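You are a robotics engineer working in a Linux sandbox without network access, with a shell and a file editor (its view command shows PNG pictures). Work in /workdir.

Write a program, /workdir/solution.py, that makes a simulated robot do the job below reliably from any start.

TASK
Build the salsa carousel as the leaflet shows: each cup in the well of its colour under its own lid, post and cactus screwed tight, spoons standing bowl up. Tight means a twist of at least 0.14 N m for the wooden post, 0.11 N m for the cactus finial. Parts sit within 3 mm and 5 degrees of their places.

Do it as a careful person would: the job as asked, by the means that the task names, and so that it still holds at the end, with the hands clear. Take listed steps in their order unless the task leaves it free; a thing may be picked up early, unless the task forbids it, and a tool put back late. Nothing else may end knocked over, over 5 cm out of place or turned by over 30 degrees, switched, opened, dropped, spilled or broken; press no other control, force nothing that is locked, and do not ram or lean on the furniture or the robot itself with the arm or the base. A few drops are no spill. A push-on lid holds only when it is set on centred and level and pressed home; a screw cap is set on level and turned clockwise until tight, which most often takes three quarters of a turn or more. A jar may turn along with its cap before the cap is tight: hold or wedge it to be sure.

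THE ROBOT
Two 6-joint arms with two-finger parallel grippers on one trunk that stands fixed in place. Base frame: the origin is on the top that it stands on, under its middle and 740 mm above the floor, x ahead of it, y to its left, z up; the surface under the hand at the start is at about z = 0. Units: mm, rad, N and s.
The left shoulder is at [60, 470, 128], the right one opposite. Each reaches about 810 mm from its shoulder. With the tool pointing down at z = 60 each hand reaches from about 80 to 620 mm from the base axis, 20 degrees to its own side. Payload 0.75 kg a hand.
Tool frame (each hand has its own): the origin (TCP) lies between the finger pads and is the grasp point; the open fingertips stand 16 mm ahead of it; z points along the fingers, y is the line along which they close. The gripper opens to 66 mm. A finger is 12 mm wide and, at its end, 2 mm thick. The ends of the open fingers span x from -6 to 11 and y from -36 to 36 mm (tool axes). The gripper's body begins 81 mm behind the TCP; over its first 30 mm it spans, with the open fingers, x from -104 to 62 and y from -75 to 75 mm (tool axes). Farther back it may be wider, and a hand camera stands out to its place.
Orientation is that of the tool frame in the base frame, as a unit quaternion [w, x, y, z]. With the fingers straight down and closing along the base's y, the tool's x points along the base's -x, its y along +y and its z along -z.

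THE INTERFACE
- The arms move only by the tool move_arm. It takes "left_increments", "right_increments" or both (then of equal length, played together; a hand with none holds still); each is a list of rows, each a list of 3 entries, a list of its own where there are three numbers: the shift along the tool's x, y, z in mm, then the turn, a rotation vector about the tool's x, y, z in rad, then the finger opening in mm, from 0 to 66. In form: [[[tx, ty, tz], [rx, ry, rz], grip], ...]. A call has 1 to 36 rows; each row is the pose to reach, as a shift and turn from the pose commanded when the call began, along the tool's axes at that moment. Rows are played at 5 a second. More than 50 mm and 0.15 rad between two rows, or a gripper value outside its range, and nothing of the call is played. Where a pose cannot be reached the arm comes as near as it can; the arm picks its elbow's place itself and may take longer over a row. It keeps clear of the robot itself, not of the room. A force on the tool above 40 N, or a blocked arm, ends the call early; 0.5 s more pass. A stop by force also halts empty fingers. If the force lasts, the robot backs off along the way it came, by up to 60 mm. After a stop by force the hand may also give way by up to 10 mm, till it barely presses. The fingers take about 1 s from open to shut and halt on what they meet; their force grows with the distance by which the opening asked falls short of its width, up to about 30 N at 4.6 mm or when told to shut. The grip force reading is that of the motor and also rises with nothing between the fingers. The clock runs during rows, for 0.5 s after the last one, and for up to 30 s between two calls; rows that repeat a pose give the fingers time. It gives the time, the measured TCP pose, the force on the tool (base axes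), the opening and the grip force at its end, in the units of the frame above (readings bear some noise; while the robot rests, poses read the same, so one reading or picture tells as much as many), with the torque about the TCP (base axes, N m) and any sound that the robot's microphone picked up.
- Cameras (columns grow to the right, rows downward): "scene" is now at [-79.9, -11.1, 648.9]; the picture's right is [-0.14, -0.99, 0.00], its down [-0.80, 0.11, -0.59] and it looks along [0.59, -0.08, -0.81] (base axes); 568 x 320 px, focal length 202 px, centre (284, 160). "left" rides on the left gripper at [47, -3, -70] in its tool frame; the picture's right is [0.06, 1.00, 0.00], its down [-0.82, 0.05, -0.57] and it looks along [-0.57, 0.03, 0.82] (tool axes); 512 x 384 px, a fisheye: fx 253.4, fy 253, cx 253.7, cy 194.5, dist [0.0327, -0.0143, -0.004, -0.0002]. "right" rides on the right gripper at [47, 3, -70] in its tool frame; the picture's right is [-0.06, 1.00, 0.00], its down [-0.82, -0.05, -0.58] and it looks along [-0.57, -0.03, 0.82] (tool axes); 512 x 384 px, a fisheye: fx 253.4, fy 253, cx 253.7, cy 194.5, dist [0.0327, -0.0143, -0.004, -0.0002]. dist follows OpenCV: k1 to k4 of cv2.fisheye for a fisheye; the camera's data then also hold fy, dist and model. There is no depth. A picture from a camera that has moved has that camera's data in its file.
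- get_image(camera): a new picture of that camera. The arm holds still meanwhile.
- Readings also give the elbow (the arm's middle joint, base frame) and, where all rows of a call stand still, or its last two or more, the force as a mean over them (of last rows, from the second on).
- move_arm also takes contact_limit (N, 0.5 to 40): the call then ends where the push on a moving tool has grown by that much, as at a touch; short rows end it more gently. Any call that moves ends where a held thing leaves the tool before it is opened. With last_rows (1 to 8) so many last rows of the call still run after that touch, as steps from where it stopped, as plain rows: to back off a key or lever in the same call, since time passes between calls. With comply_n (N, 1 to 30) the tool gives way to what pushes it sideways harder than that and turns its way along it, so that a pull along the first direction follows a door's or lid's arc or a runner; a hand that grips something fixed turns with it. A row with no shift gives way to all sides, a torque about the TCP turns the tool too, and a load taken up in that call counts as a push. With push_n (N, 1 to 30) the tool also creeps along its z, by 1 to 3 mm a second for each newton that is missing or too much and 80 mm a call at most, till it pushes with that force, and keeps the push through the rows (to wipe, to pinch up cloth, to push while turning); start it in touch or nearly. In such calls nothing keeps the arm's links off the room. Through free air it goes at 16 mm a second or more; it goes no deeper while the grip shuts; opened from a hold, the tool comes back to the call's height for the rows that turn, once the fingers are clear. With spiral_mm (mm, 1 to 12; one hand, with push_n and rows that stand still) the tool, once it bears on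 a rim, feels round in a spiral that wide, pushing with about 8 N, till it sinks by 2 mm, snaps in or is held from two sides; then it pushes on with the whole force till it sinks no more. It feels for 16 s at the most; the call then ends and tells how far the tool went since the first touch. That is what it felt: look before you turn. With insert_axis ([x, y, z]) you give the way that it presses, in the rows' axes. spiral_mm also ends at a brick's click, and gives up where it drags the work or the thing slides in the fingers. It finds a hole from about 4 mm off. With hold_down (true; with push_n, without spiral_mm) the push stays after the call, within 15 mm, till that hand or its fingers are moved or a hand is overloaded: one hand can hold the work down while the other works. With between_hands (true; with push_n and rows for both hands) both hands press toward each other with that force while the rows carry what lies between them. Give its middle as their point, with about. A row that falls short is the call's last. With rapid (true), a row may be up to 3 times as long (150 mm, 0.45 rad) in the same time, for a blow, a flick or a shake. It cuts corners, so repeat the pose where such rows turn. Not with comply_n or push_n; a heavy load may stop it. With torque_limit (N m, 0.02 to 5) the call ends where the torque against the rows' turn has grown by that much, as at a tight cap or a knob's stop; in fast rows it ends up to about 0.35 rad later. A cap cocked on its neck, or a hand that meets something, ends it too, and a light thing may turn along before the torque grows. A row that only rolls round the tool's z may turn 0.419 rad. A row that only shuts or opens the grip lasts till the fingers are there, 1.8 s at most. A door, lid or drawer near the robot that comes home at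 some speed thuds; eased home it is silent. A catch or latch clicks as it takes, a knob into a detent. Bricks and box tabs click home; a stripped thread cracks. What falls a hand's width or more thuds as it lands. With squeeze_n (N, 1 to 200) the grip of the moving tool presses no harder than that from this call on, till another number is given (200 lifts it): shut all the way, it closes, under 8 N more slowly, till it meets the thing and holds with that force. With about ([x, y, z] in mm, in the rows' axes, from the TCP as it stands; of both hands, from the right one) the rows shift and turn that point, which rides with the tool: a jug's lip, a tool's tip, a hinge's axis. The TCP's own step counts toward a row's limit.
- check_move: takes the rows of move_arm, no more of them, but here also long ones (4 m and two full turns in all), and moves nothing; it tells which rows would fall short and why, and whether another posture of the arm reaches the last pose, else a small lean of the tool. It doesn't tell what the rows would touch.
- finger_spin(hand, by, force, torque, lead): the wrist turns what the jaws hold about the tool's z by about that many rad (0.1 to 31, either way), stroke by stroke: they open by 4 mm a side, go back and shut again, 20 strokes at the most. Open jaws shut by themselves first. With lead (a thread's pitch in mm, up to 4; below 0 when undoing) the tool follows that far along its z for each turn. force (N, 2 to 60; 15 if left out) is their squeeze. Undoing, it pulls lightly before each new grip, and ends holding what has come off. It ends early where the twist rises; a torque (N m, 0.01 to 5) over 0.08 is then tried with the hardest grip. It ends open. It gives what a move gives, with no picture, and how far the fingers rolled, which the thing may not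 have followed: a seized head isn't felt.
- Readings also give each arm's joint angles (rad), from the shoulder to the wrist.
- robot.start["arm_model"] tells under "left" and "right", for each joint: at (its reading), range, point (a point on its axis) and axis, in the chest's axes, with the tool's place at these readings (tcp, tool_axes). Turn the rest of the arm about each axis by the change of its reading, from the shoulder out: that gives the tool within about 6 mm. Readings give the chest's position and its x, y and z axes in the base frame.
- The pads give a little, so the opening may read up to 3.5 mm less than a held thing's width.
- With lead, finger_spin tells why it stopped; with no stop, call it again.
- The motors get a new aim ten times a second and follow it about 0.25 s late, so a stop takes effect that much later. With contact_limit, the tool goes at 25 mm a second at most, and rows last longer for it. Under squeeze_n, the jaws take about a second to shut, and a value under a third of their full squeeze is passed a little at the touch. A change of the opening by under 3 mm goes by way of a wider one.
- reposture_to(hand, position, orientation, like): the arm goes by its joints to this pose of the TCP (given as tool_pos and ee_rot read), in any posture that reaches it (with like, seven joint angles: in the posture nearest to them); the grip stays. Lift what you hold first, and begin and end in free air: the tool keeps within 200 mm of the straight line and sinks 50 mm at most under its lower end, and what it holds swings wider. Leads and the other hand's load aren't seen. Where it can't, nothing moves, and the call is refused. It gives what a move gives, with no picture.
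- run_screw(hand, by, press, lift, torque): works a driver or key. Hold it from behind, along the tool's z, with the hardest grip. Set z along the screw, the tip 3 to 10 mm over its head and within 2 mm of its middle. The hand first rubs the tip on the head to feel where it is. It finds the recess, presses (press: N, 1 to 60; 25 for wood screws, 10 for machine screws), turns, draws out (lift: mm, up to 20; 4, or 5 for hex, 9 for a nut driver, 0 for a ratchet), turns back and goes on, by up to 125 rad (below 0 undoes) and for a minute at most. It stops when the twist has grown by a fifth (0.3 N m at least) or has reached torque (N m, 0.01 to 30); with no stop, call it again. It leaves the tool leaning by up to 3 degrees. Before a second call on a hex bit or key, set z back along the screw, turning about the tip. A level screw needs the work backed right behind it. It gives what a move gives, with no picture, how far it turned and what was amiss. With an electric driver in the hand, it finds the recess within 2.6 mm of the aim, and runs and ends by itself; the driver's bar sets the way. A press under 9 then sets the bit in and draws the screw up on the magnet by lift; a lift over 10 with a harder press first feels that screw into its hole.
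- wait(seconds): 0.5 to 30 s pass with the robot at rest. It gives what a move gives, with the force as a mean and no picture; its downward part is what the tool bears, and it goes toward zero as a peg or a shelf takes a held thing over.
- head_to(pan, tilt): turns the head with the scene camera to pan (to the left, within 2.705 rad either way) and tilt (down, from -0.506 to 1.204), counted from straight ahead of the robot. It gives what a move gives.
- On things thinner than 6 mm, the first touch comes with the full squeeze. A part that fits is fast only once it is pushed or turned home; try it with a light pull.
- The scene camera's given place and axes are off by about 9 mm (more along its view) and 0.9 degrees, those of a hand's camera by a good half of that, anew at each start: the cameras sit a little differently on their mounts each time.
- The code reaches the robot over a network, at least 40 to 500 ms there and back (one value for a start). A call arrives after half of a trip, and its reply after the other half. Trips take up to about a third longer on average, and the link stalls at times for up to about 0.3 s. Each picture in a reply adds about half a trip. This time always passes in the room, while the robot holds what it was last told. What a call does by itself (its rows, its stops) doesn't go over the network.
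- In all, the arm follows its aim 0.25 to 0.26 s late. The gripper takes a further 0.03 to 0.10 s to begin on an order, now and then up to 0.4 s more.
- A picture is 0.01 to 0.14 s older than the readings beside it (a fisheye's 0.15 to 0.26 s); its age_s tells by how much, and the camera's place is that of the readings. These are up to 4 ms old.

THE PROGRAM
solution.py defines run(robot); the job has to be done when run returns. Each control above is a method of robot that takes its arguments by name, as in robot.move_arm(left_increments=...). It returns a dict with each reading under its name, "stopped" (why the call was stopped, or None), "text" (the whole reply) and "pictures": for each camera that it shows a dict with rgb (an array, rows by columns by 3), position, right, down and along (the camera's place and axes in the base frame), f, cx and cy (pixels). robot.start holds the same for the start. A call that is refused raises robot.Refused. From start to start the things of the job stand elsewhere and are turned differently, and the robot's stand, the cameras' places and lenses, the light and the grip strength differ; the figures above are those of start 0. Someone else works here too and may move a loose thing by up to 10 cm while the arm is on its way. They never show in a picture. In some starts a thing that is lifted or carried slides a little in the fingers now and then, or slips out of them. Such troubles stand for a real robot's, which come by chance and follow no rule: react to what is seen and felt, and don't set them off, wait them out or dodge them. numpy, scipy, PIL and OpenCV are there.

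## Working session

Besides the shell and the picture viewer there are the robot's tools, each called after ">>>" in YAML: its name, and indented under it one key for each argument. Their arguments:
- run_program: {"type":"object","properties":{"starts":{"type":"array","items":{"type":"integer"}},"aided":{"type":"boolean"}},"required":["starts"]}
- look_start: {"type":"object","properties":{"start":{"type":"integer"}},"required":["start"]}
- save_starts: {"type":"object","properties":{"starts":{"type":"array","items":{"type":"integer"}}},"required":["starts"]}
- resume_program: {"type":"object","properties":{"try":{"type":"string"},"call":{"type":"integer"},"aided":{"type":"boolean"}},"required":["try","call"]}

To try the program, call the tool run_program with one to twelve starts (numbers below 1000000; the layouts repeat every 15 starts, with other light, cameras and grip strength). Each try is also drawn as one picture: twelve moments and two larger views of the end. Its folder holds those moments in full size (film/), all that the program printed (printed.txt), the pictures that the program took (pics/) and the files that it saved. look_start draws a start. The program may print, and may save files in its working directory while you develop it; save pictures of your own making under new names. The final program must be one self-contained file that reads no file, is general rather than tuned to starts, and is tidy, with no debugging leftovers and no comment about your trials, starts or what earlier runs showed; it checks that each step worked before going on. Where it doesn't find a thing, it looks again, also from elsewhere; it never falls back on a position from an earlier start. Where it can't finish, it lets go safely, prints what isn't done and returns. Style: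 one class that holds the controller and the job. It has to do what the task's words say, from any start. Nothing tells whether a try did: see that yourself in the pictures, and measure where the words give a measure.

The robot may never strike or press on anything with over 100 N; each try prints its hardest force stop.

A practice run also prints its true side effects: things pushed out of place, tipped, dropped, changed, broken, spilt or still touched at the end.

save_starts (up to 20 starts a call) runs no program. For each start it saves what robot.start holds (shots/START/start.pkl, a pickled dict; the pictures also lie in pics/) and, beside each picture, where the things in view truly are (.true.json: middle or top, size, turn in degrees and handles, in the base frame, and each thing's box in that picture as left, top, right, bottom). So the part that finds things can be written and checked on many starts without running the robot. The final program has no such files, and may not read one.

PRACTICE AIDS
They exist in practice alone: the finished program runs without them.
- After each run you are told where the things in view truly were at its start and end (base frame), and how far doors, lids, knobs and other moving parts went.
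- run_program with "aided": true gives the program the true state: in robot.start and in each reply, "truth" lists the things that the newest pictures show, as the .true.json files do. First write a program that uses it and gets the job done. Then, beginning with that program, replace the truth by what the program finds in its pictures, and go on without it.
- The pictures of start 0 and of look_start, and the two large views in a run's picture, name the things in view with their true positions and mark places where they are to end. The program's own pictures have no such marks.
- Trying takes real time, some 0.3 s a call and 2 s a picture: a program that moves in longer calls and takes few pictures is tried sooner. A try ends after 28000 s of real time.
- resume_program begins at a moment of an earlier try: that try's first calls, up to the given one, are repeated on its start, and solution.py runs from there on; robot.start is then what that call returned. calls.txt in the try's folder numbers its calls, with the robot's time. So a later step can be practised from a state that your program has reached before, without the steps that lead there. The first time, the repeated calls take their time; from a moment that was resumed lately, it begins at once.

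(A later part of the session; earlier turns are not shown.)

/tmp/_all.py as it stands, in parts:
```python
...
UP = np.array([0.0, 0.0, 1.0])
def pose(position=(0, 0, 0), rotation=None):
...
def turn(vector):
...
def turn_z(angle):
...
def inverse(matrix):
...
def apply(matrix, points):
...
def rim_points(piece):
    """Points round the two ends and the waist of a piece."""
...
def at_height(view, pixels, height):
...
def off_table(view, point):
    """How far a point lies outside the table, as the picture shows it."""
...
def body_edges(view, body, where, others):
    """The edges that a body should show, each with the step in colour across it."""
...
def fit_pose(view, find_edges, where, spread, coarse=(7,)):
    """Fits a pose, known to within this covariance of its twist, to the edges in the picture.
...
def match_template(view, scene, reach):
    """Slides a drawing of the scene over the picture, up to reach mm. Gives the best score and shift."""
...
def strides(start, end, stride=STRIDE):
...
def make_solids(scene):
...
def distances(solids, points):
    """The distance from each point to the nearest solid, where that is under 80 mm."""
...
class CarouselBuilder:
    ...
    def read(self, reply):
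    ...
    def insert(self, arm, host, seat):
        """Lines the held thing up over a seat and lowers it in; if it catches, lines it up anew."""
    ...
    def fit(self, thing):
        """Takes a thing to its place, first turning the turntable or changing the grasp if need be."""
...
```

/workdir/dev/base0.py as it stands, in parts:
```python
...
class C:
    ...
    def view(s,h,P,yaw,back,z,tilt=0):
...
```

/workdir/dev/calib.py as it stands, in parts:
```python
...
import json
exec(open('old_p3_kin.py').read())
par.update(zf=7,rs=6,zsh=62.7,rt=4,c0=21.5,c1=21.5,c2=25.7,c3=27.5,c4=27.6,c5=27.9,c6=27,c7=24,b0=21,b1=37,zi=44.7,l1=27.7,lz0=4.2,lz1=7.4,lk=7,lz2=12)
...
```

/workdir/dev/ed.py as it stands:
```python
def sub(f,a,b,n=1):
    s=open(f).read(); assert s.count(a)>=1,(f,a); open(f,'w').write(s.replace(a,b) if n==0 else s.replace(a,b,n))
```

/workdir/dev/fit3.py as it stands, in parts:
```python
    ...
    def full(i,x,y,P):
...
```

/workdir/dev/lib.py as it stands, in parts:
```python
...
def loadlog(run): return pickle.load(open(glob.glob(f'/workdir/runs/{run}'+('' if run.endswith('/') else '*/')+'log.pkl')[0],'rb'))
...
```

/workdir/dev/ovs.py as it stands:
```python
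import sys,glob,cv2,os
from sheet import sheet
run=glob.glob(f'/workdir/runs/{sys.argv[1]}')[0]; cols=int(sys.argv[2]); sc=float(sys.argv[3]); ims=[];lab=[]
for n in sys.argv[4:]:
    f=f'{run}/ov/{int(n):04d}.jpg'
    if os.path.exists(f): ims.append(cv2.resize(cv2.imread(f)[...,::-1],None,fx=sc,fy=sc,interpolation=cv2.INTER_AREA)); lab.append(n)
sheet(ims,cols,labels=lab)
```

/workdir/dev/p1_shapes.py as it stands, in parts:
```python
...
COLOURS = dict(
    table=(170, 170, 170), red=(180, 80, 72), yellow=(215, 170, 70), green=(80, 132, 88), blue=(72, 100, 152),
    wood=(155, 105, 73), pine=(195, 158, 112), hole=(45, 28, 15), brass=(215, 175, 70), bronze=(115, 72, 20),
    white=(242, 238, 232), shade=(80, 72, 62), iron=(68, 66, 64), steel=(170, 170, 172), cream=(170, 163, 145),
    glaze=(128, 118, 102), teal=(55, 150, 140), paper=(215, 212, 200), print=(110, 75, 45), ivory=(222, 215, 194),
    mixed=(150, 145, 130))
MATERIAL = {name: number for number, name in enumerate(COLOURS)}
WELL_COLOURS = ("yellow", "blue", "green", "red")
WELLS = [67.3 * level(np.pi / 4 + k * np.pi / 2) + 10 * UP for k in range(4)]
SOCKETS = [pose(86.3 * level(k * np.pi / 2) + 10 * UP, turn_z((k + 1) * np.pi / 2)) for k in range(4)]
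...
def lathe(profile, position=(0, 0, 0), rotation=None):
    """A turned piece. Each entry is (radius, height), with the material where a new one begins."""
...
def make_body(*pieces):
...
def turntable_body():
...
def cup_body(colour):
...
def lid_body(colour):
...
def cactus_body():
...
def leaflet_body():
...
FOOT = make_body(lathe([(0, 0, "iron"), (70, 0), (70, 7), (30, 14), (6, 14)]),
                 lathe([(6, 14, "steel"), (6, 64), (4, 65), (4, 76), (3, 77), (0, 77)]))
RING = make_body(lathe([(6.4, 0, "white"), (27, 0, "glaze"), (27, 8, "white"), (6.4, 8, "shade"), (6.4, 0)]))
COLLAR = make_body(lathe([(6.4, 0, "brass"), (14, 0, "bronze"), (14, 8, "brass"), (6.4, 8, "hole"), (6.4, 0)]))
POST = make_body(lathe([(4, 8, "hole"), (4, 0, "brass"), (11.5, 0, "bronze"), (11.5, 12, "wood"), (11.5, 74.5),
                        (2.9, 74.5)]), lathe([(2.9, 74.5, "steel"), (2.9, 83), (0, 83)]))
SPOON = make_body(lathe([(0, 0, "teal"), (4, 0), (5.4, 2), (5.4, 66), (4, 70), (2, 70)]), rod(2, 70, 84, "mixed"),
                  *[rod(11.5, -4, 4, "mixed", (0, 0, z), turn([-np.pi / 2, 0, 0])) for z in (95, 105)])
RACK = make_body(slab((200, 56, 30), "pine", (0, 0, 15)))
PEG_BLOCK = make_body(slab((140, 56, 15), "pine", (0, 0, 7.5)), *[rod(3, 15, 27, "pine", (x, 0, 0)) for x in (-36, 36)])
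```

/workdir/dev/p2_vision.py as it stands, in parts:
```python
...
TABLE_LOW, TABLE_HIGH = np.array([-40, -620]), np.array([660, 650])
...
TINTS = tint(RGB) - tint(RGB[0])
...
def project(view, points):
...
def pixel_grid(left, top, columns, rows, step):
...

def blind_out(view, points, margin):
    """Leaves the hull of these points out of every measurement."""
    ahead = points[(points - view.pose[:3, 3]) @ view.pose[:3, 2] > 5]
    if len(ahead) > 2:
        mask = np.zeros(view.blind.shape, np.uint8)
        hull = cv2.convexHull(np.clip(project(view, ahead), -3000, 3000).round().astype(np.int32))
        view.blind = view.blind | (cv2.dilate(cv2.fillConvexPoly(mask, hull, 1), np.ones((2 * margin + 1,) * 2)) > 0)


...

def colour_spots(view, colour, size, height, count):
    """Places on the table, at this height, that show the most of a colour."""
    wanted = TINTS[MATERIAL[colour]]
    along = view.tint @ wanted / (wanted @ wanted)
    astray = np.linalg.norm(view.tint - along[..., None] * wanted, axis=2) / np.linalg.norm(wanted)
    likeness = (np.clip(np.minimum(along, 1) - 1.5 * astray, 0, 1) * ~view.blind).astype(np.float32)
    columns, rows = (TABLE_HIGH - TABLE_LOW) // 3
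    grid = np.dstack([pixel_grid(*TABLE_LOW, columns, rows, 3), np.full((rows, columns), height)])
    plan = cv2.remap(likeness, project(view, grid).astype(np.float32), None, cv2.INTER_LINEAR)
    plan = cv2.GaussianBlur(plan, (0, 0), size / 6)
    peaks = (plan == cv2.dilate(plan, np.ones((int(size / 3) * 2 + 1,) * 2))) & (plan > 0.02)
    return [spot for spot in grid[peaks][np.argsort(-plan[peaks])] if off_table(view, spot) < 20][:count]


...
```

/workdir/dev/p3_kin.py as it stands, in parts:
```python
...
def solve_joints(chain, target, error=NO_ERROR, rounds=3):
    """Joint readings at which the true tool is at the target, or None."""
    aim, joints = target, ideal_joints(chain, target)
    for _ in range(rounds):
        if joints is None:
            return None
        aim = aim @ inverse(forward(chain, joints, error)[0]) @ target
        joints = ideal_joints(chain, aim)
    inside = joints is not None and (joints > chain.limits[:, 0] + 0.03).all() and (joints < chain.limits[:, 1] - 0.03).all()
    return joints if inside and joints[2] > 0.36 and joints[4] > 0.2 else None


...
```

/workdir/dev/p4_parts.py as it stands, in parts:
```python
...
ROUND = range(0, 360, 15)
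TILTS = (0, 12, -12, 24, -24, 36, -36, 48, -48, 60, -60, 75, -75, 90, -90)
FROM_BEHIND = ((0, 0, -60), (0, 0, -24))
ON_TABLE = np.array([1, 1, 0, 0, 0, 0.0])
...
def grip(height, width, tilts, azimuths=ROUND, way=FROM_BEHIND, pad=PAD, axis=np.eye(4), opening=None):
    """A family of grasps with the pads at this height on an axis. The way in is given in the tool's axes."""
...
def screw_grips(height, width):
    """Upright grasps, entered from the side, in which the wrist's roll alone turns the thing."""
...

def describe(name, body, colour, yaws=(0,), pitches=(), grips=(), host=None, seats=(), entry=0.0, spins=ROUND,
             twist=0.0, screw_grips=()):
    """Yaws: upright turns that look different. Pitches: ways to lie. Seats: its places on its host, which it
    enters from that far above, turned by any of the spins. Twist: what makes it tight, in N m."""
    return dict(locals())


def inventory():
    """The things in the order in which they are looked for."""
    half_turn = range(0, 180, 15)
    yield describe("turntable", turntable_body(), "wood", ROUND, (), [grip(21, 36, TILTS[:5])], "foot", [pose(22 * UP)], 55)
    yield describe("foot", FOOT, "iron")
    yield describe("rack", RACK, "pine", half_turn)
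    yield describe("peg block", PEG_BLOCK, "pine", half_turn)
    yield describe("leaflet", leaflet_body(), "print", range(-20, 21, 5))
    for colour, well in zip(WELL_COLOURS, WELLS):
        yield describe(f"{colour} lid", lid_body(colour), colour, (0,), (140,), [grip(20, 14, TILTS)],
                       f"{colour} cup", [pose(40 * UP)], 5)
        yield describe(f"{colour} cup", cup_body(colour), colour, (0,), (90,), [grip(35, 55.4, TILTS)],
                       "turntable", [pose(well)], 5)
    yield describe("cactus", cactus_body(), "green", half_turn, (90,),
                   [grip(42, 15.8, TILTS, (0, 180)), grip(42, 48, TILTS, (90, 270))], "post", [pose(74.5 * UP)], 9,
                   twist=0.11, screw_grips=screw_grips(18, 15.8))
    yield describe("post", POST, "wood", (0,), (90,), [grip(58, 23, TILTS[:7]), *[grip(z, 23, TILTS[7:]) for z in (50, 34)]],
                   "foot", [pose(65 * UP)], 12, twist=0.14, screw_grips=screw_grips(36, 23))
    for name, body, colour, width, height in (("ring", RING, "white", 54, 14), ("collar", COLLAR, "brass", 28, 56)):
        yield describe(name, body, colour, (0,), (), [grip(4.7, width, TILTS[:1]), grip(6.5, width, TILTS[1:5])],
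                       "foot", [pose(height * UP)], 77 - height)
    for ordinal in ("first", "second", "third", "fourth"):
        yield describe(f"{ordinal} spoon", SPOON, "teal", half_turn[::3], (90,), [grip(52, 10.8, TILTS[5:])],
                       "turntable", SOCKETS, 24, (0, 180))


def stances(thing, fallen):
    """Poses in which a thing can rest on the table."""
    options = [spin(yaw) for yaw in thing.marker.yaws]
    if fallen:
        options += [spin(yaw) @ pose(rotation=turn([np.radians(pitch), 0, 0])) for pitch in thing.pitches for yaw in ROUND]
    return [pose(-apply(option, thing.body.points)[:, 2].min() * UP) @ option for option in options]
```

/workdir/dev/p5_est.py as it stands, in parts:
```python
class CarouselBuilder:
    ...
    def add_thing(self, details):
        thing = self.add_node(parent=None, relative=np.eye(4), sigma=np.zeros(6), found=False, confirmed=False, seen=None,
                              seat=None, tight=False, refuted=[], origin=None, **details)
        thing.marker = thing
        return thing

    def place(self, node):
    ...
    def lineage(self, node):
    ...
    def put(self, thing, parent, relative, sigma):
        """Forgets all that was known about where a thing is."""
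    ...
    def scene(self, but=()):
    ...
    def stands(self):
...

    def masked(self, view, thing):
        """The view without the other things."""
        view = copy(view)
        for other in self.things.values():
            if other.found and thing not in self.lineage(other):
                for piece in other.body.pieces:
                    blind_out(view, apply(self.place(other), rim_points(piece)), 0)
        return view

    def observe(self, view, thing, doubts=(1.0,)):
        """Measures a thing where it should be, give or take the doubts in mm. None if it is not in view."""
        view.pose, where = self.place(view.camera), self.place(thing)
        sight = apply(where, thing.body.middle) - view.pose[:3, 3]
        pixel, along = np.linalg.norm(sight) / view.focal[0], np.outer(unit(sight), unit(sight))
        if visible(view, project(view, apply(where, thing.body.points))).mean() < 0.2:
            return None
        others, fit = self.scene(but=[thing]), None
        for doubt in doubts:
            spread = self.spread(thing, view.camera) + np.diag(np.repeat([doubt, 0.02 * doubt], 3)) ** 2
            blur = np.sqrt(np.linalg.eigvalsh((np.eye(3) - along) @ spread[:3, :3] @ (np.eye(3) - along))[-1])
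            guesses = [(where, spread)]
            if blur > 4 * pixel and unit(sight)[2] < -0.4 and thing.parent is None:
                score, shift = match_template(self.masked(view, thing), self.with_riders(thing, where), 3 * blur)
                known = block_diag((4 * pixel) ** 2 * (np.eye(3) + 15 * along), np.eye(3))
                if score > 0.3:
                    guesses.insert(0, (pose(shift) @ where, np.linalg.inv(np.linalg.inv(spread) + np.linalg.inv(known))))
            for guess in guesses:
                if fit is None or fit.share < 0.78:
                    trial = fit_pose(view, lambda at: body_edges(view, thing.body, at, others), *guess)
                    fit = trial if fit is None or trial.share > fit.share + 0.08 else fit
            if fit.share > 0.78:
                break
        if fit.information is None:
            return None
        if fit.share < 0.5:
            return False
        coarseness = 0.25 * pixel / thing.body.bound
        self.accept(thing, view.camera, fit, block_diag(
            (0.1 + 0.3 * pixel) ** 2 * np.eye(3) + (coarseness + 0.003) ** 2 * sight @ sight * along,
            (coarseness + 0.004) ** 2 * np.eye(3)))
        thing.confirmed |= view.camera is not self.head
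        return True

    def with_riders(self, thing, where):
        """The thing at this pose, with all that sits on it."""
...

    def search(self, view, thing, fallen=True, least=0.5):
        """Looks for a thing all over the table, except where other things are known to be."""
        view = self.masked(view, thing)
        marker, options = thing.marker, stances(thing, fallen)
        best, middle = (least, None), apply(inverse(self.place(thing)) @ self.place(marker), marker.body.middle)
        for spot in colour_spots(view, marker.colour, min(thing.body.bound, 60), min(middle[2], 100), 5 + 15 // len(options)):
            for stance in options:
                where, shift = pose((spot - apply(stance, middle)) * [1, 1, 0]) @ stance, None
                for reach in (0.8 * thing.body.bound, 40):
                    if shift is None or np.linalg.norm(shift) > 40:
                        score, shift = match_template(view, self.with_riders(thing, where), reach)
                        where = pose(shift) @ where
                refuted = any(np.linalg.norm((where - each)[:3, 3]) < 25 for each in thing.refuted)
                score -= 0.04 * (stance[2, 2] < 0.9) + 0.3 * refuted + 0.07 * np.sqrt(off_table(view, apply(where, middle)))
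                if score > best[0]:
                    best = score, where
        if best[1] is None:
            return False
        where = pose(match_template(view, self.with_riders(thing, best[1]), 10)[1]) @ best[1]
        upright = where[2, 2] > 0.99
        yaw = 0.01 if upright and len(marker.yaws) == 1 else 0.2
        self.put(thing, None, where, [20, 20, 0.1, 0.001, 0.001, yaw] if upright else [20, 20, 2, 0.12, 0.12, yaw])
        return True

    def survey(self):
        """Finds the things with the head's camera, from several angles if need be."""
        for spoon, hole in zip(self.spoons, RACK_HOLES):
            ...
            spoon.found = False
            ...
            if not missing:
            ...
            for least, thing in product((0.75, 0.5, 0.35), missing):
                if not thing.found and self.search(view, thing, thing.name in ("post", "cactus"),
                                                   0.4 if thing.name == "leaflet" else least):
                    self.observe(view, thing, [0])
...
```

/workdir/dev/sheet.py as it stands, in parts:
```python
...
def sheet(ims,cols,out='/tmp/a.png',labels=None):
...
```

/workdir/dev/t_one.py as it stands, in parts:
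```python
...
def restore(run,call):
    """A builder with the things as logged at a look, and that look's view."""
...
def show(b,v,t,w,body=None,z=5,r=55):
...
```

View /tmp/a.png

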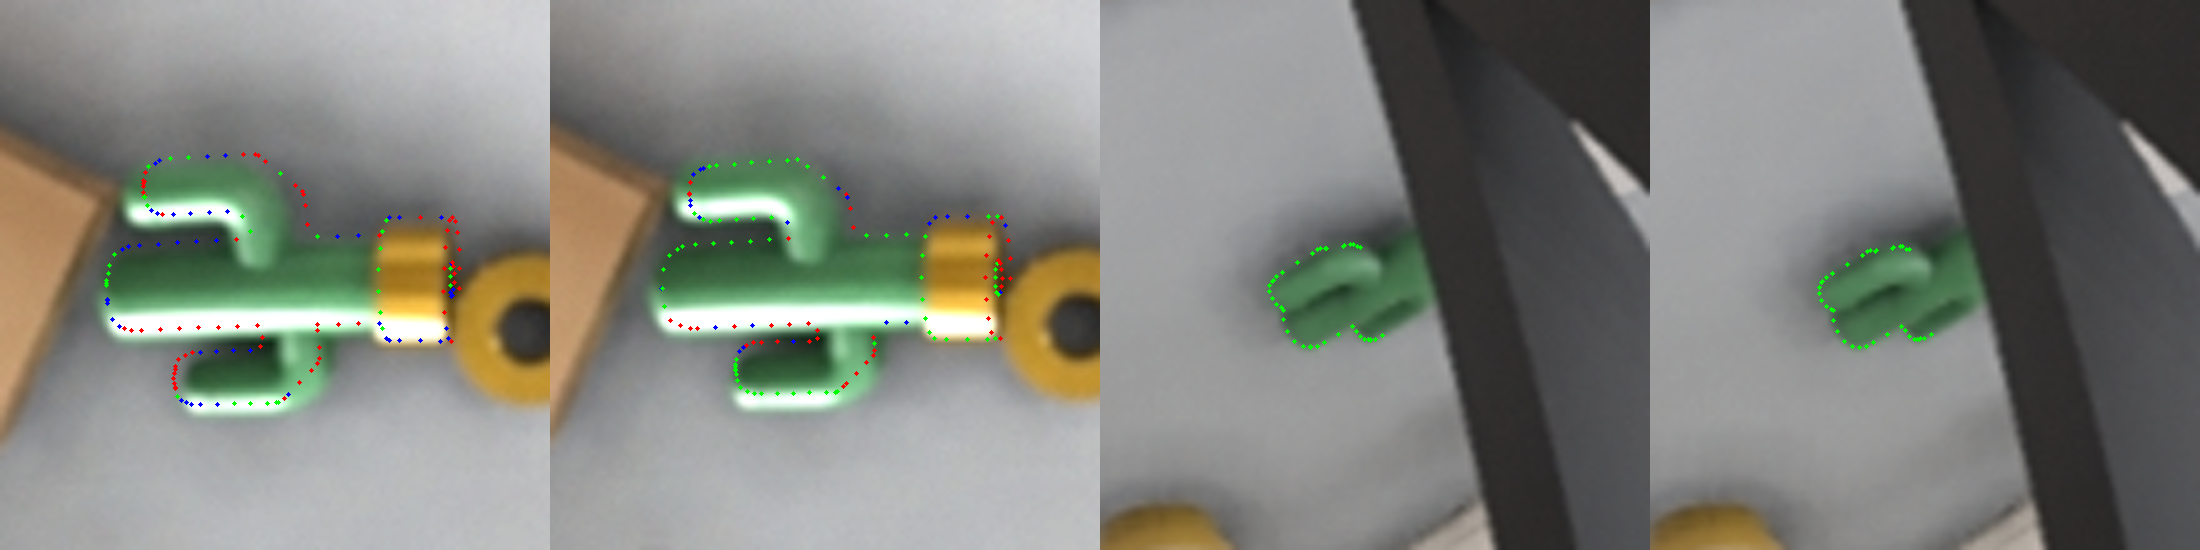

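```bash
cd /workdir/dev; mkdir -p bak; cp p[0-9]_*.py devwrap.py bak/; cat > /tmp/e1.py <<'E'
from ed import sub
# ---- shapes
sub('p1_shapes.py','''    mixed=(150, 145, 130))''','''    olive=(72, 60, 20), mixed=(150, 145, 130))''')
sub('p1_shapes.py','''COLLAR = make_body(lathe([(6.4, 0, "brass"), (14, 0, "bronze"), (14, 8, "brass"), (6.4, 8, "hole"), (6.4, 0)]))''',
'''COLLARS = [make_body(lathe([(6.4, 0, face), (14, 0, "bronze"), (14, 8, face), (6.4, 8, "hole"), (6.4, 0)]))
           for face in ("brass", "olive")]  # The polished face is dark where it mirrors the hand.''')
# ---- vision
sub('p2_vision.py','''def blind_out(view, points, margin):
    """Leaves the hull of these points out of every measurement."""
    ahead = points[(points - view.pose[:3, 3]) @ view.pose[:3, 2] > 5]
    if len(ahead) > 2:
        mask = np.zeros(view.blind.shape, np.uint8)
        hull = cv2.convexHull(np.clip(project(view, ahead), -3000, 3000).round().astype(np.int32))
        view.blind = view.blind | (cv2.dilate(cv2.fillConvexPoly(mask, hull, 1), np.ones((2 * margin + 1,) * 2)) > 0)
''','''def blind_out(view, points, margin, spared=0):
    """Leaves the hull of these points out of every measurement, but for the spared pixels."""
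    ahead = points[(points - view.pose[:3, 3]) @ view.pose[:3, 2] > 5]
    if len(ahead) > 2:
        mask = np.zeros(view.blind.shape, np.uint8)
        hull = cv2.convexHull(np.clip(project(view, ahead), -3000, 3000).round().astype(np.int32))
        view.blind = view.blind | (cv2.dilate(cv2.fillConvexPoly(mask, hull, 1), np.ones((2 * margin + 1,) * 2)) > spared)
''')
sub('p2_vision.py','''def colour_spots(view, colour, size, height, count):
    """Places on the table, at this height, that show the most of a colour."""
    wanted = TINTS[MATERIAL[colour]]
    along = view.tint @ wanted / (wanted @ wanted)
    astray = np.linalg.norm(view.tint - along[..., None] * wanted, axis=2) / np.linalg.norm(wanted)
    likeness = (np.clip(np.minimum(along, 1) - 1.5 * astray, 0, 1) * ~view.blind).astype(np.float32)
    columns, rows = (TABLE_HIGH - TABLE_LOW) // 3
    grid = np.dstack([pixel_grid(*TABLE_LOW, columns, rows, 3), np.full((rows, columns), height)])
    plan = cv2.remap(likeness, project(view, grid).astype(np.float32), None, cv2.INTER_LINEAR)
''','''def likeness(tints, colour):
    wanted = TINTS[MATERIAL[colour]]
    along = tints @ wanted / (wanted @ wanted)
    astray = np.linalg.norm(tints - along[..., None] * wanted, axis=-1) / np.linalg.norm(wanted)
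    return np.clip(np.minimum(along, 1) - 1.5 * astray, 0, 1).astype(np.float32)


def colour_spots(view, colour, size, height, count):
    """Places on the table, at this height, that show the most of a colour."""
    columns, rows = (TABLE_HIGH - TABLE_LOW) // 3
    grid = np.dstack([pixel_grid(*TABLE_LOW, columns, rows, 3), np.full((rows, columns), height)])
    plan = cv2.remap(likeness(view.tint, colour) * ~view.blind, project(view, grid).astype(np.float32), None,
                     cv2.INTER_LINEAR)
''')
# ---- kin
sub('p3_kin.py','''joints[2] > 0.36 and joints[4] > 0.2 else None''','''joints[2] > 0.27 and joints[4] > 0.1 else None''')
# ---- parts
sub('p4_parts.py','''FROM_BEHIND =''','''ALL_TILTS = range(-180, 180, 12)
FROM_BEHIND =''')
s=open('p4_parts.py').read()
a=s.index('def describe('); 
s=s[:a]+'''def describe(name, body, colour, yaws=(0,), pitches=(), grips=(), host=None, seats=(), entry=0.0, spins=ROUND,
             leans=(0,), righting_grips=(), twist=0.0, screw_grips=(), other_looks=()):
    """Yaws: upright turns that look different. Pitches: ways to lie. Seats: its places on its host, which it
    enters from that far above, turned by any of the spins. Leans: how it may be let go on the table, best first.
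    Twist: what makes it tight, in N m."""
    return dict(locals())


def inventory():
    """The things in the order in which they are looked for."""
    half_turn = range(0, 180, 15)
    yield describe("turntable", turntable_body(), "wood", ROUND, (), [grip(21, 36, TILTS[:5])], "foot", [pose(22 * UP)], 55)
    yield describe("foot", FOOT, "iron")
    yield describe("rack", RACK, "pine", half_turn)
    yield describe("peg block", PEG_BLOCK, "pine", half_turn)
    yield describe("leaflet", leaflet_body(), "print", range(-20, 21, 5))
    for colour, well in zip(WELL_COLOURS, WELLS):
        yield describe(f"{colour} lid", lid_body(colour), colour, (0,), (137,), [grip(20, 14, TILTS)], f"{colour} cup",
                       [pose(40 * UP)], 5, leans=(0, 30, 55), righting_grips=[grip(6, 55.4, ALL_TILTS)])
        yield describe(f"{colour} cup", cup_body(colour), colour, (0,), (90, 180), [grip(35, 55.4, TILTS)], "turntable",
                       [pose(well)], 5, leans=(0, 15, 90), righting_grips=[grip(32, 55.4, ALL_TILTS)])
    yield describe("cactus", cactus_body(), "green", half_turn, (90,),
                   [grip(42, 15.8, TILTS, (0, 180)), grip(42, 48, TILTS, (90, 270))], "post", [pose(74.5 * UP)], 9,
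                   leans=(0, 90), twist=0.11, screw_grips=screw_grips(18, 15.8))
    yield describe("post", POST, "wood", (0,), (90,), [grip(58, 23, TILTS[:7]), *[grip(z, 23, TILTS[7:]) for z in (50, 34)]],
                   "foot", [pose(65 * UP)], 12, leans=(0, 90), twist=0.14, screw_grips=screw_grips(36, 23))
    for name, looks, colour, width, height in (("ring", [RING], "white", 54, 14), ("collar", COLLARS, "brass", 28, 56)):
        yield describe(name, looks[0], colour, (0,), (), [grip(4.7, width, TILTS[:1]), grip(6.5, width, TILTS[1:9])],
                       "foot", [pose(height * UP)], 77 - height, other_looks=looks[1:])
    for ordinal in ("first", "second", "third", "fourth"):
        yield describe(f"{ordinal} spoon", SPOON, "teal", half_turn[::3], (90,), [grip(52, 10.8, TILTS[5:])],
                       "turntable", SOCKETS, 24, (0, 180), leans=(90,))


def grounded(body, rotation):
    """The pose in which a body, turned like this, touches the table with its middle over the origin."""
    return pose(-np.r_[rotation[:2] @ body.middle, (body.points @ rotation[2]).min()], rotation)


def stances(thing, fallen):
    """Poses in which a thing can rest on the table."""
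    angles = [(yaw, 0) for yaw in thing.marker.yaws]
    angles += [(yaw, pitch) for pitch in thing.pitches * fallen for yaw in (ROUND if pitch < 180 else [0])]
    return [grounded(thing.body, turn_z(np.radians(yaw)) @ turn([np.radians(pitch), 0, 0])) for yaw, pitch in angles]


def lean_of(matrix):
    return np.degrees(np.arccos(np.clip(matrix[2, 2], -1, 1)))
'''
open('p4_parts.py','w').write(s)
E
python3 /tmp/e1.py; python3 - <<'E'
import sys; sys.path.insert(0,'/workdir/dev')
from lib import *
for c in ('red','yellow','green','blue','teal','wood','brass','white'):
    l=likeness(TINTS,c); print(c,{n:round(float(x),2) for n,x in zip(COLOURS,l) if x>0.1})
for p in range(120,150,3):
    g=grounded(lid_body('red'),turn([np.radians(p),0,0])); print(p,apply(g,[[0,0,9],[0,-27.8,8.3],[0,-7,26.5],[0,-5.5,28]])[:,2])
E
```

```text
Traceback (most recent call last):
  File "/tmp/e1.py", line 1, in <module>
    from ed import sub
ModuleNotFoundError: No module named 'ed'
Traceback (most recent call last):
  File "<stdin>", line 4, in <module>
NameError: name 'likeness' is not defined. Did you mean: 'license'?
```

```bash
cd /workdir/dev; export PYTHONPATH=/workdir/dev; python3 /tmp/e1.py; python3 - <<'E'
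from lib import *
for c in ('red','yellow','green','blue','teal','wood','brass','white'):
    l=likeness(TINTS,c); print(c,{n:round(float(x),2) for n,x in zip(COLOURS,l) if x>0.1})
for p in range(120,150,3):
    g=grounded(lid_body('red'),turn([np.radians(p),0,0])); print(p,apply(g,[[0,0,9],[0,-27.8,8.3],[0,-7,26.5],[0,-5.5,28]])[:,2])
E
grep -n "yellow lid" ../runs/010_start1/dev.txt | tail -22 | cut -c1-170
```

```text
713:[639] search right yellow lid False [ 328.5 -561.1    0. ] 1.0
715:[641] search right yellow lid False [ 328.5 -561.1    0. ] 1.0
717:[643] search right yellow lid False [ 328.5 -561.1    0. ] 1.0
719:[645] search right yellow lid False [ 328.5 -561.1    0. ] 1.0
721:[647] search right yellow lid False [ 328.5 -561.1    0. ] 1.0
724:[650] search left yellow lid True [ 380.9 -240.7   26.9] -0.8
727:[653] look right ['yellow lid'] False rack:0.91/0.3/0.2 first spoon:1.00/0.3/0.2 second spoon:0.97/0.3/0.2 third spoon:1.00/0.4/0.5 green lid:0.93/0.4/0.3 FAIL:yellow
728:[653] search right yellow lid False [ 380.9 -240.7   26.9] -0.8
731:[656] search left yellow lid True [ 381.7 -241.9   26.9] -0.8
734:[659] look right ['yellow lid'] False rack:0.89/0.5/0.3 first spoon:1.00/0.3/0.1 second spoon:1.00/0.4/0.2 third spoon:1.00/0.4/0.5 green lid:0.85/0.3/0.3 FAIL:yellow
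735:[659] search right yellow lid False [ 381.7 -241.9   26.9] -0.8
737:[661] search right yellow lid True [ 358.3 -261.4   26.9] -0.8
739:[663] look right ['yellow lid'] False rack:0.77/0.5/0.4 first spoon:1.00/0.4/0.2 second spoon:0.97/0.3/0.4 third spoon:1.00/0.4/0.5 green lid:0.88/0.8/0.7 FAIL:yellow
740:[663] search right yellow lid False [ 358.3 -261.4   26.9] -0.8
743:[666] search left yellow lid False [ 358.3 -261.4   26.9] -0.8
745:[668] search left yellow lid False [ 358.3 -261.4   26.9] -0.8
747:[670] search left yellow lid False [ 358.3 -261.4   26.9] -0.8
749:[672] search left yellow lid False [ 358.3 -261.4   26.9] -0.8
751:[674] search left yellow lid False [ 358.3 -261.4   26.9] -0.8
753:[676] search left yellow lid False [ 358.3 -261.4   26.9] -0.8
755:[678] search left yellow lid False [ 358.3 -261.4   26.9] -0.8
756:[678] SETBACK the yellow lid cannot be found find_lost < advance < loggedTraceback (most recent call last):
  File "<stdin>", line 1, in <module>
  File "/workdir/dev/lib.py", line 6, in <module>
    exec(compile(source(),'/tmp/_all.py','exec'))
    ~~~~^^^^^^^^^^^^^^^^^^^^^^^^^^^^^^^^^^^^^^^^^
  File "/tmp/_all.py", line 6, in <module>
    import cv2
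ModuleNotFoundError: No module named 'cv2'
```

```bash
cd /workdir/dev; python3 - <<'E'
from lib import *
for c in ('red','yellow','green','blue','teal','wood','brass','white'):
    l=likeness(TINTS,c); print(c,{n:round(float(x),2) for n,x in zip(COLOURS,l) if x>0.1})
for p in range(120,150,3):
    g=grounded(lid_body('red'),turn([np.radians(p),0,0])); print(p,apply(g,[[0,0,9],[0,-27.8,8.3],[0,-7,26.5],[0,-5.5,28]])[:,2])
E
ls ../runs/010_start1/ov | sed -n '60,100p' | tr '\n' ' '; python3 ovs.py 010_start1 2 1 653 663
```

```text
red {'red': 1.0, 'wood': 0.32, 'bronze': 0.1, 'print': 0.19}
yellow {'yellow': 1.0, 'wood': 0.27, 'pine': 0.42, 'brass': 0.94, 'bronze': 0.44, 'cream': 0.14, 'print': 0.25, 'olive': 0.28}
green {'green': 1.0}
blue {'blue': 1.0}
teal {'teal': 1.0}
wood {'red': 0.3, 'yellow': 0.25, 'wood': 1.0, 'pine': 0.43, 'brass': 0.19, 'bronze': 0.53, 'print': 0.71}
brass {'yellow': 0.94, 'wood': 0.22, 'pine': 0.38, 'brass': 1.0, 'bronze': 0.39, 'cream': 0.14, 'print': 0.21, 'olive': 0.29}
white {'white': 1.0, 'paper': 0.21}
120 [25.9   2.17 11.09 11.64]
123 [25.32  2.39  9.92 10.36]
126 [24.68  2.6   8.73  9.06]
129 [23.96  2.8   7.51  7.73]
132 [23.19  2.99  6.27  6.38]
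135 [22.34  3.18  5.02  5.02]
138 [21.44  3.36  3.75  3.64]
141 [20.48  3.53  2.47  2.25]
144 [19.49  3.71  1.21  0.88]
147 [19.75  5.19  1.26  0.82]
0197.jpg 0199.jpg 0202.jpg 0205.jpg 0207.jpg 0209.jpg 0217.jpg 0220.jpg 0222.jpg 0226.jpg 0229.jpg 0232.jpg 0234.jpg 0236.jpg 0243.jpg 0245.jpg 0247.jpg 0250.jpg 0253.jpg 0261.jpg 0268.jpg 0277.jpg 0285.jpg 0289.jpg 0295.jpg 0307.jpg 0315.jpg 0337.jpg 0342.jpg 0347.jpg 0354.jpg 0359.jpg 0363.jpg 0367.jpg 0371.jpg 0377.jpg 0393.jpg 0413.jpg 0420.jpg 0429.jpg 0433.jpg 
```

View /tmp/a.png

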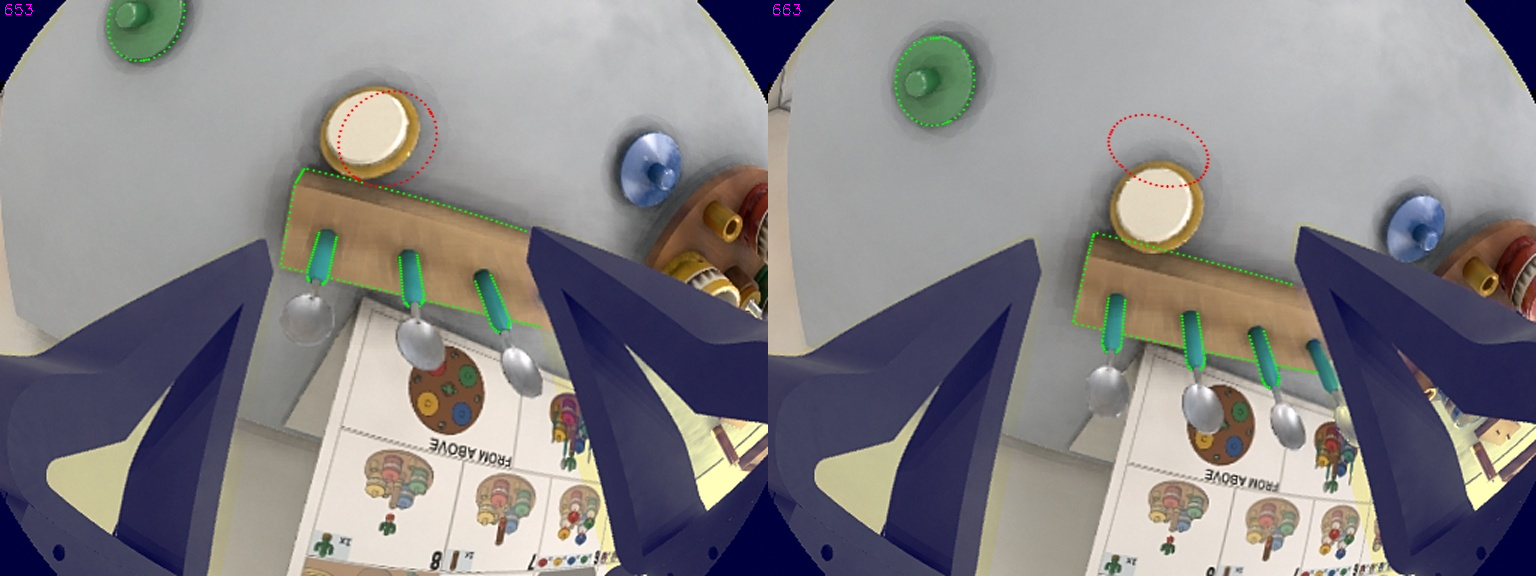

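```bash
cd /workdir/dev; cat > e2.py <<'E'
from ed import sub
sub('p4_parts.py','(137,)','(139,)')
f='p5_est.py'
sub(f,'''seat=None, tight=False, refuted=[], origin=None, **details)''','''seat=None, tight=False, astray=False, refuted=[], origin=None, goal=None, **details)''')
s=open(f).read()
a=s.index('    def masked('); b=s.index('    def observe(')
s=s[:a]+'''    def masked(self, view, thing):
        """The view without the other things. One that has gone astray may show in front of them by its colour."""
        view, colour = copy(view), thing.marker.colour
        showing, alike = (likeness(view.tint, colour) > 0.45) & thing.astray, likeness(TINTS, colour) > 0.45
        for other in self.things.values():
            if other.found and thing not in self.lineage(other):
                for piece in other.body.pieces:
                    distinct = other.name != "leaflet" and not alike[piece.material].any()
                    blind_out(view, apply(self.place(other), rim_points(piece)), 0, showing & distinct)
        return view

'''+s[b:]
a=s.index('    def search('); b=s.index('    def survey(')
s=s[:a]+'''    def search(self, view, thing, least=0.5):
        """Looks for a thing all over the table. One that has gone astray may lie, or rest on others."""
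        view, solids = self.masked(view, thing), make_solids([*self.scene([thing]), *self.stands()])
        marker, options = thing.marker, stances(thing, thing.astray or thing.twist > 0)
        best, middle = (least, None), apply(inverse(self.place(thing)) @ self.place(marker), marker.body.middle)
        for spot in colour_spots(view, marker.colour, min(thing.body.bound, 60), min(middle[2], 100), 5 + 15 // len(options)):
            for stance, height in product(options, (0, 35, 70) if thing.astray and thing.grips else (0,)):
                centre = at_height(view, project(view, spot), min(apply(stance, middle)[2], 100) + height)
                if height and distances(solids, np.array([[*centre[:2], height]]))[0] > 20:
                    continue
                where, shift = pose((*(centre - apply(stance, middle))[:2], height)) @ stance, None
                for reach in (0.8 * thing.body.bound, 40):
                    if shift is None or np.linalg.norm(shift) > 40:
                        score, shift = match_template(view, self.with_riders(thing, where), reach)
                        where = pose(shift) @ where
                score -= 0.3 * any(strides(where, each, np.repeat([20, 0.4], 3)) < 1 for each in thing.refuted)
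                score -= 0.04 * (lean_of(stance) > 1) + height / 1000 + 0.07 * np.sqrt(off_table(view, apply(where, middle)))
                if score > best[0]:
                    best = score, where
        if best[1] is None:
            return False
        where = pose(match_template(view, self.with_riders(thing, best[1]), 10)[1]) @ best[1]
        if thing.astray and thing.grips and distances(solids, apply(where, thing.body.points)).min() < 8:
            sigma = [20, 20, 12, 0.3, 0.3, 0.3]
        elif lean_of(where) > 1:
            sigma = [20, 20, 3, 0.25, 0.25, 0.3]
        else:
            sigma = [20, 20, 0.1, 0.001, 0.001, 0.2 if len(marker.yaws) > 1 else 0.01]
        self.put(thing, None, where, sigma)
        return True

'''+s[b:]
open(f,'w').write(s)
sub(f,'''                if not thing.found and self.search(view, thing, thing.name in ("post", "cactus"),
                                                   0.4 if thing.name == "leaflet" else least):''','''                if not thing.found and self.search(view, thing, 0.4 if thing.name == "leaflet" else least):''')
sub(f,'''            for guess in guesses:
                if fit is None or fit.share < 0.78:
                    trial = fit_pose(view, lambda at: body_edges(view, thing.body, at, others), *guess)''','''            for guess, body in product(guesses, (thing.body, *thing.other_looks)):
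                if fit is None or fit.share < 0.78:
                    trial = fit_pose(view, lambda at: body_edges(view, body, at, others), *guess)''')
sub(f,'''        if fit.share < 0.5:
            return False''','''        if fit.share < (0.42 if thing.astray and thing.parent is None else 0.5):
            return False''')
E
python3 e2.py; cat > t_search.py <<'E'
from t_one import *
run,name,lo,hi=sys.argv[1],sys.argv[2],int(sys.argv[3]),int(sys.argv[4])
L=loadlog(run+'/'); ims=[];lab=[]
for call in [e[0] for e in L if e[1]=='look' and lo<=e[0]<=hi]:
    b,v=restore(run+'/',call); t=b.things[name]; t.found=False; t.astray=True; t0=time.time()
    r=b.search(v,t); w=b.place(t).copy(); t1=time.time()-t0
    o=r and b.observe(v,t)
    print(call,r,o,apply(w,t.body.middle),w[:3,2],'->',b.middle(t),b.place(t)[:3,2],round(lean_of(b.place(t))),round(t1,1))
    if r: ims.append(show(b,v,t,b.place(t),z=3)); lab.append(str(call))
sheet(ims,5,labels=lab)
E
python3 t_search.py 010_start1 "yellow lid" 255 400
```

```text
261 True True [ 386.81 -244.66   17.35] [ 0.46  0.46 -0.75] -> [ 386.57 -243.65   17.01] [ 0.43  0.51 -0.75] 138 2.8
268 True True [ 388.55 -263.78   17.35] [ 0.57 -0.33 -0.75] -> [ 387.66 -261.35   16.01] [ 0.48 -0.17 -0.86] 149 0.5
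277 False False [ 200.3  -550.58   16.14] [ 0.62  0.17 -0.77] -> [ 200.3  -550.58   16.14] [ 0.62  0.17 -0.77] 140 0.4
285 False False [ 487.47 -543.02   16.14] [ 0.45  0.45 -0.77] -> [ 487.47 -543.02   16.14] [ 0.45  0.45 -0.77] 140 0.1
289 False False [ 321.48 -563.76   14.  ] [0. 0. 1.] -> [ 321.48 -563.76   14.  ] [0. 0. 1.] 0 0.1
295 True True [ 386.7  -244.37   17.35] [ 0.46  0.46 -0.75] -> [ 386.38 -243.74   16.87] [ 0.43  0.51 -0.75] 138 2.8
307 True True [ 386.04 -243.52   17.35] [ 0.33  0.57 -0.75] -> [ 386.63 -243.73   16.91] [ 0.42  0.51 -0.75] 139 5.2
315 True True [ 386.72 -244.84   17.35] [ 0.46  0.46 -0.75] -> [ 385.93 -244.57   17.46] [ 0.44  0.53 -0.73] 137 1.5
337 True True [ 387.57 -247.36   17.35] [ 0.57  0.33 -0.75] -> [ 386.18 -245.82   17.14] [ 0.45  0.45 -0.77] 141 1.2
342 True True [ 387.12 -243.78   17.35] [ 0.46  0.46 -0.75] -> [ 386.05 -243.62   17.01] [ 0.42  0.51 -0.75] 139 4.4
347 True True [ 388.54 -263.64   17.35] [ 0.57 -0.33 -0.75] -> [ 387.52 -260.89   15.98] [ 0.47 -0.16 -0.87] 150 0.9
354 False False [ 192.98 -557.67   16.14] [ 0.45 -0.45 -0.77] -> [ 192.98 -557.67   16.14] [ 0.45 -0.45 -0.77] 140 0.8
359 False False [ 200.32 -564.61   14.  ] [0. 0. 1.] -> [ 200.32 -564.61   14.  ] [0. 0. 1.] 0 0.2
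363 False False [ 322.7  -560.43   14.  ] [0. 0. 1.] -> [ 322.7  -560.43   14.  ] [0. 0. 1.] 0 0.2
367 False False [ 487.41 -541.29   16.14] [ 0.45  0.45 -0.77] -> [ 487.41 -541.29   16.14] [ 0.45  0.45 -0.77] 140 0.2
371 True True [ 386.65 -244.83   17.35] [ 0.46  0.46 -0.75] -> [ 386.17 -244.2    17.12] [ 0.43  0.52 -0.74] 138 3.4
377 True True [ 386.   -243.9    17.35] [ 0.33  0.57 -0.75] -> [ 385.86 -244.59   17.54] [ 0.46  0.52 -0.72] 136 2.1
393 True True [ 386.79 -244.35   17.35] [ 0.46  0.46 -0.75] -> [ 386.37 -243.84   16.98] [ 0.42  0.52 -0.75] 138 5.3
```

View /tmp/a.png

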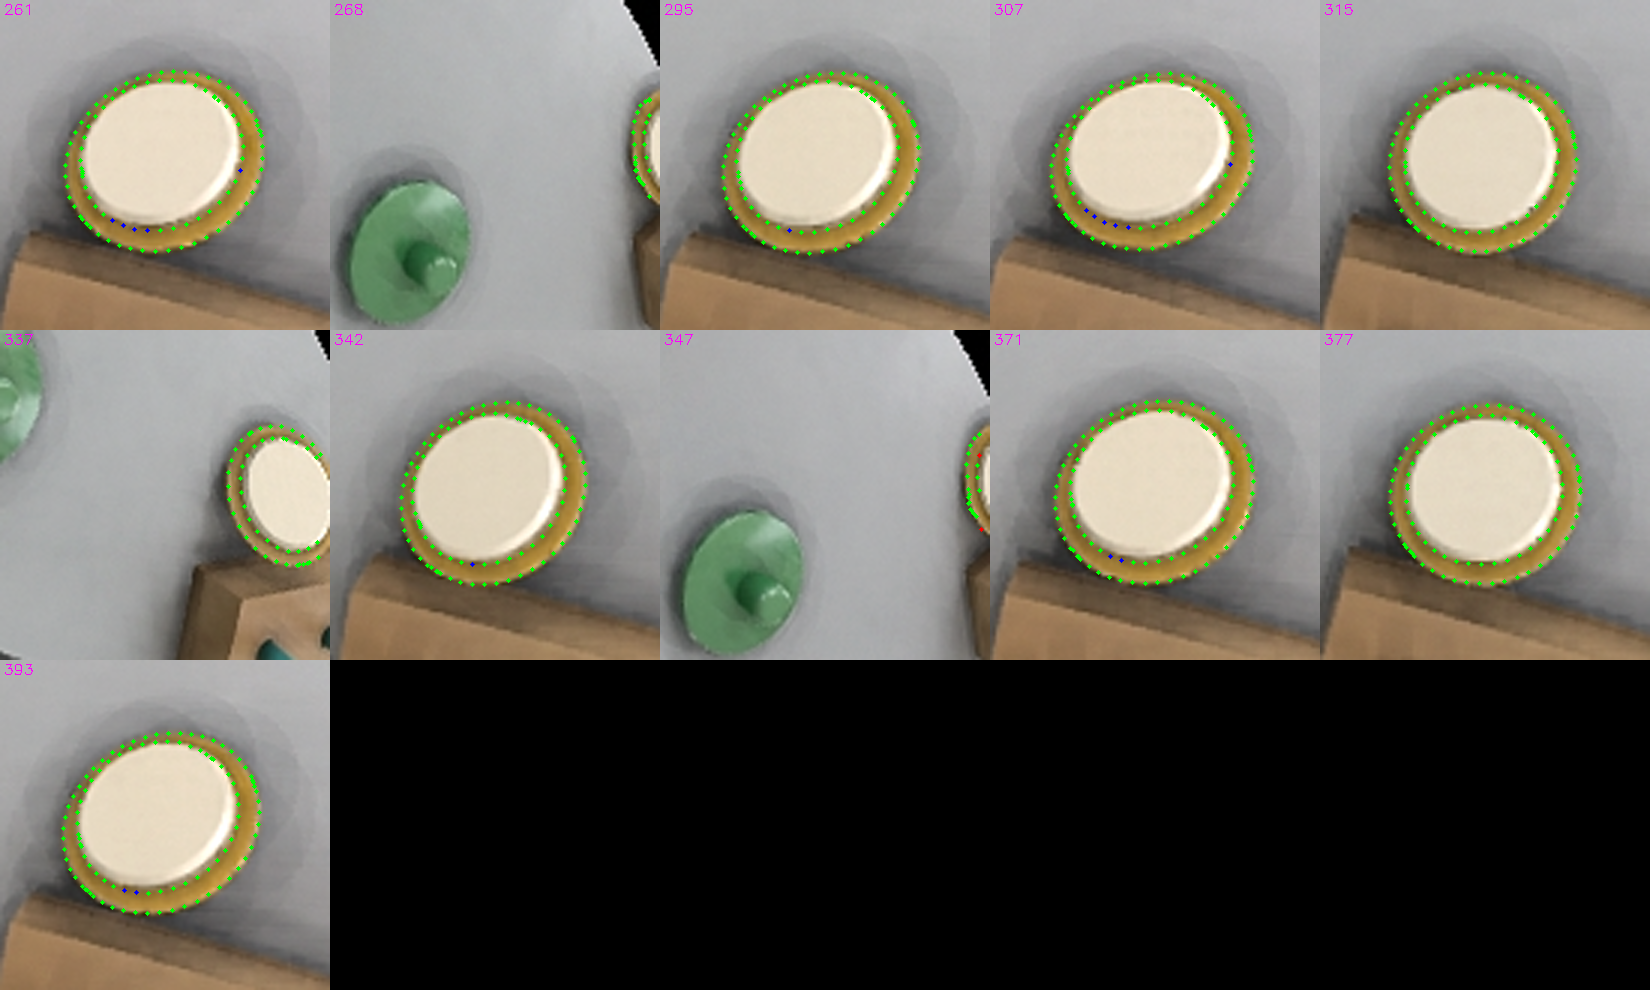

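```bash
cd /workdir/runs; grep -n "STROKE" 012_start19/dev.txt | tr '\n' ' ' | cut -c1-700; echo; python3 - <<'E'
import re
L=open('/workdir/runs/012_start19/dev.txt').read().split('\n')
idx=[i for i,l in enumerate(L) if 'STROKE' in l]
for i in idx:
    j=i-1; out=[]
    while j>0 and ('contact' in L[j] or 'TEXT' in L[j]):
        m=re.search(r'play . (\d+).*Tz (\S+) contact j5 (\S+) (\S+)',L[j]); out.append(f'{m[2]}({float(m[4])-float(m[3]):.1f})' if m else 'STOP'); j-=1
    print(L[i],' '.join(out[::-1]))
E
```

```text
16:[451] STROKE 180 False 26:[460] STROKE 180 False 37:[470] STROKE 180 False 48:[480] STROKE 180 False 60:[491] STROKE 180 False 71:[501] STROKE 180 False 82:[511] STROKE 180 False 97:[524] STROKE 180 True 142:[562] STROKE 180 False 151:[570] STROKE 181 False 161:[579] STROKE 181 False 170:[587] STROKE 181 False 179:[595] STROKE 181 False 188:[603] STROKE 181 False 197:[611] STROKE 181 False 206:[619] STROKE 181 False 218:[630] STROKE 181 False 227:[638] STROKE 182 False 238:[648] STROKE 180 False 256:[665] STROKE 181 False 271:[678] STROKE 173 True 

[451] STROKE 180 False 0.06(0.2) 0.03(0.3)
[460] STROKE 180 False 0.09(-0.3) 0.07(0.2)
[470] STROKE 180 False -0.01(0.3) 0.03(0.2)
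[480] STROKE 180 False 0.08(0.0) 0.03(0.2)
[491] STROKE 180 False 0.02(0.3) 0.05(-0.2)
[501] STROKE 180 False 0.04(0.0) 0.06(0.1)
[511] STROKE 180 False 0.05(-0.1) 0.05(-0.2)
[524] STROKE 180 True 0.04(0.0) STOP -0.11(0.0) 0.08(-1.4) 0.26(-2.3) 0.24(-2.1)
[562] STROKE 180 False 0.07(-1.0) 0.08(-1.0)
[570] STROKE 181 False 0.04(-1.1) 0.06(-1.0)
[579] STROKE 181 False 0.06(-0.8) 0.04(-1.0)
[587] STROKE 181 False 0.05(-1.1) 0.03(-1.1)
[595] STROKE 181 False 0.03(-0.9) 0.04(-0.8)
[603] STROKE 181 False 0.06(-0.9) 0.05(-0.9)
[611] STROKE 181 False 0.05(-1.0) 0.06(-0.9)
[619] STROKE 181 False 0.05(-0.7) 0.06(-1.0)
[630] STROKE 181 False 0.02(-1.3) 0.02(-1.0)
[638] STROKE 182 False 0.05(-0.8) 0.03(-1.1)
[648] STROKE 180 False 0.06(-1.1) 0.07(-1.2)
[665] STROKE 181 False 0.03(-0.9) 0.16(-1.9) 0.16(-1.7) 0.14(-1.9) 0.2(-1.7) 0.2(-2.0) 0.17(-2.1) 0.2(-2.0) 0.19(-2.1)
[678] STROKE 173 True STOP -0.17(0.0) 0.03(-1.4) 0.15(-2.2) 0.19(-2.5) 0.23(-2.5) 0.21(-2.3)
```

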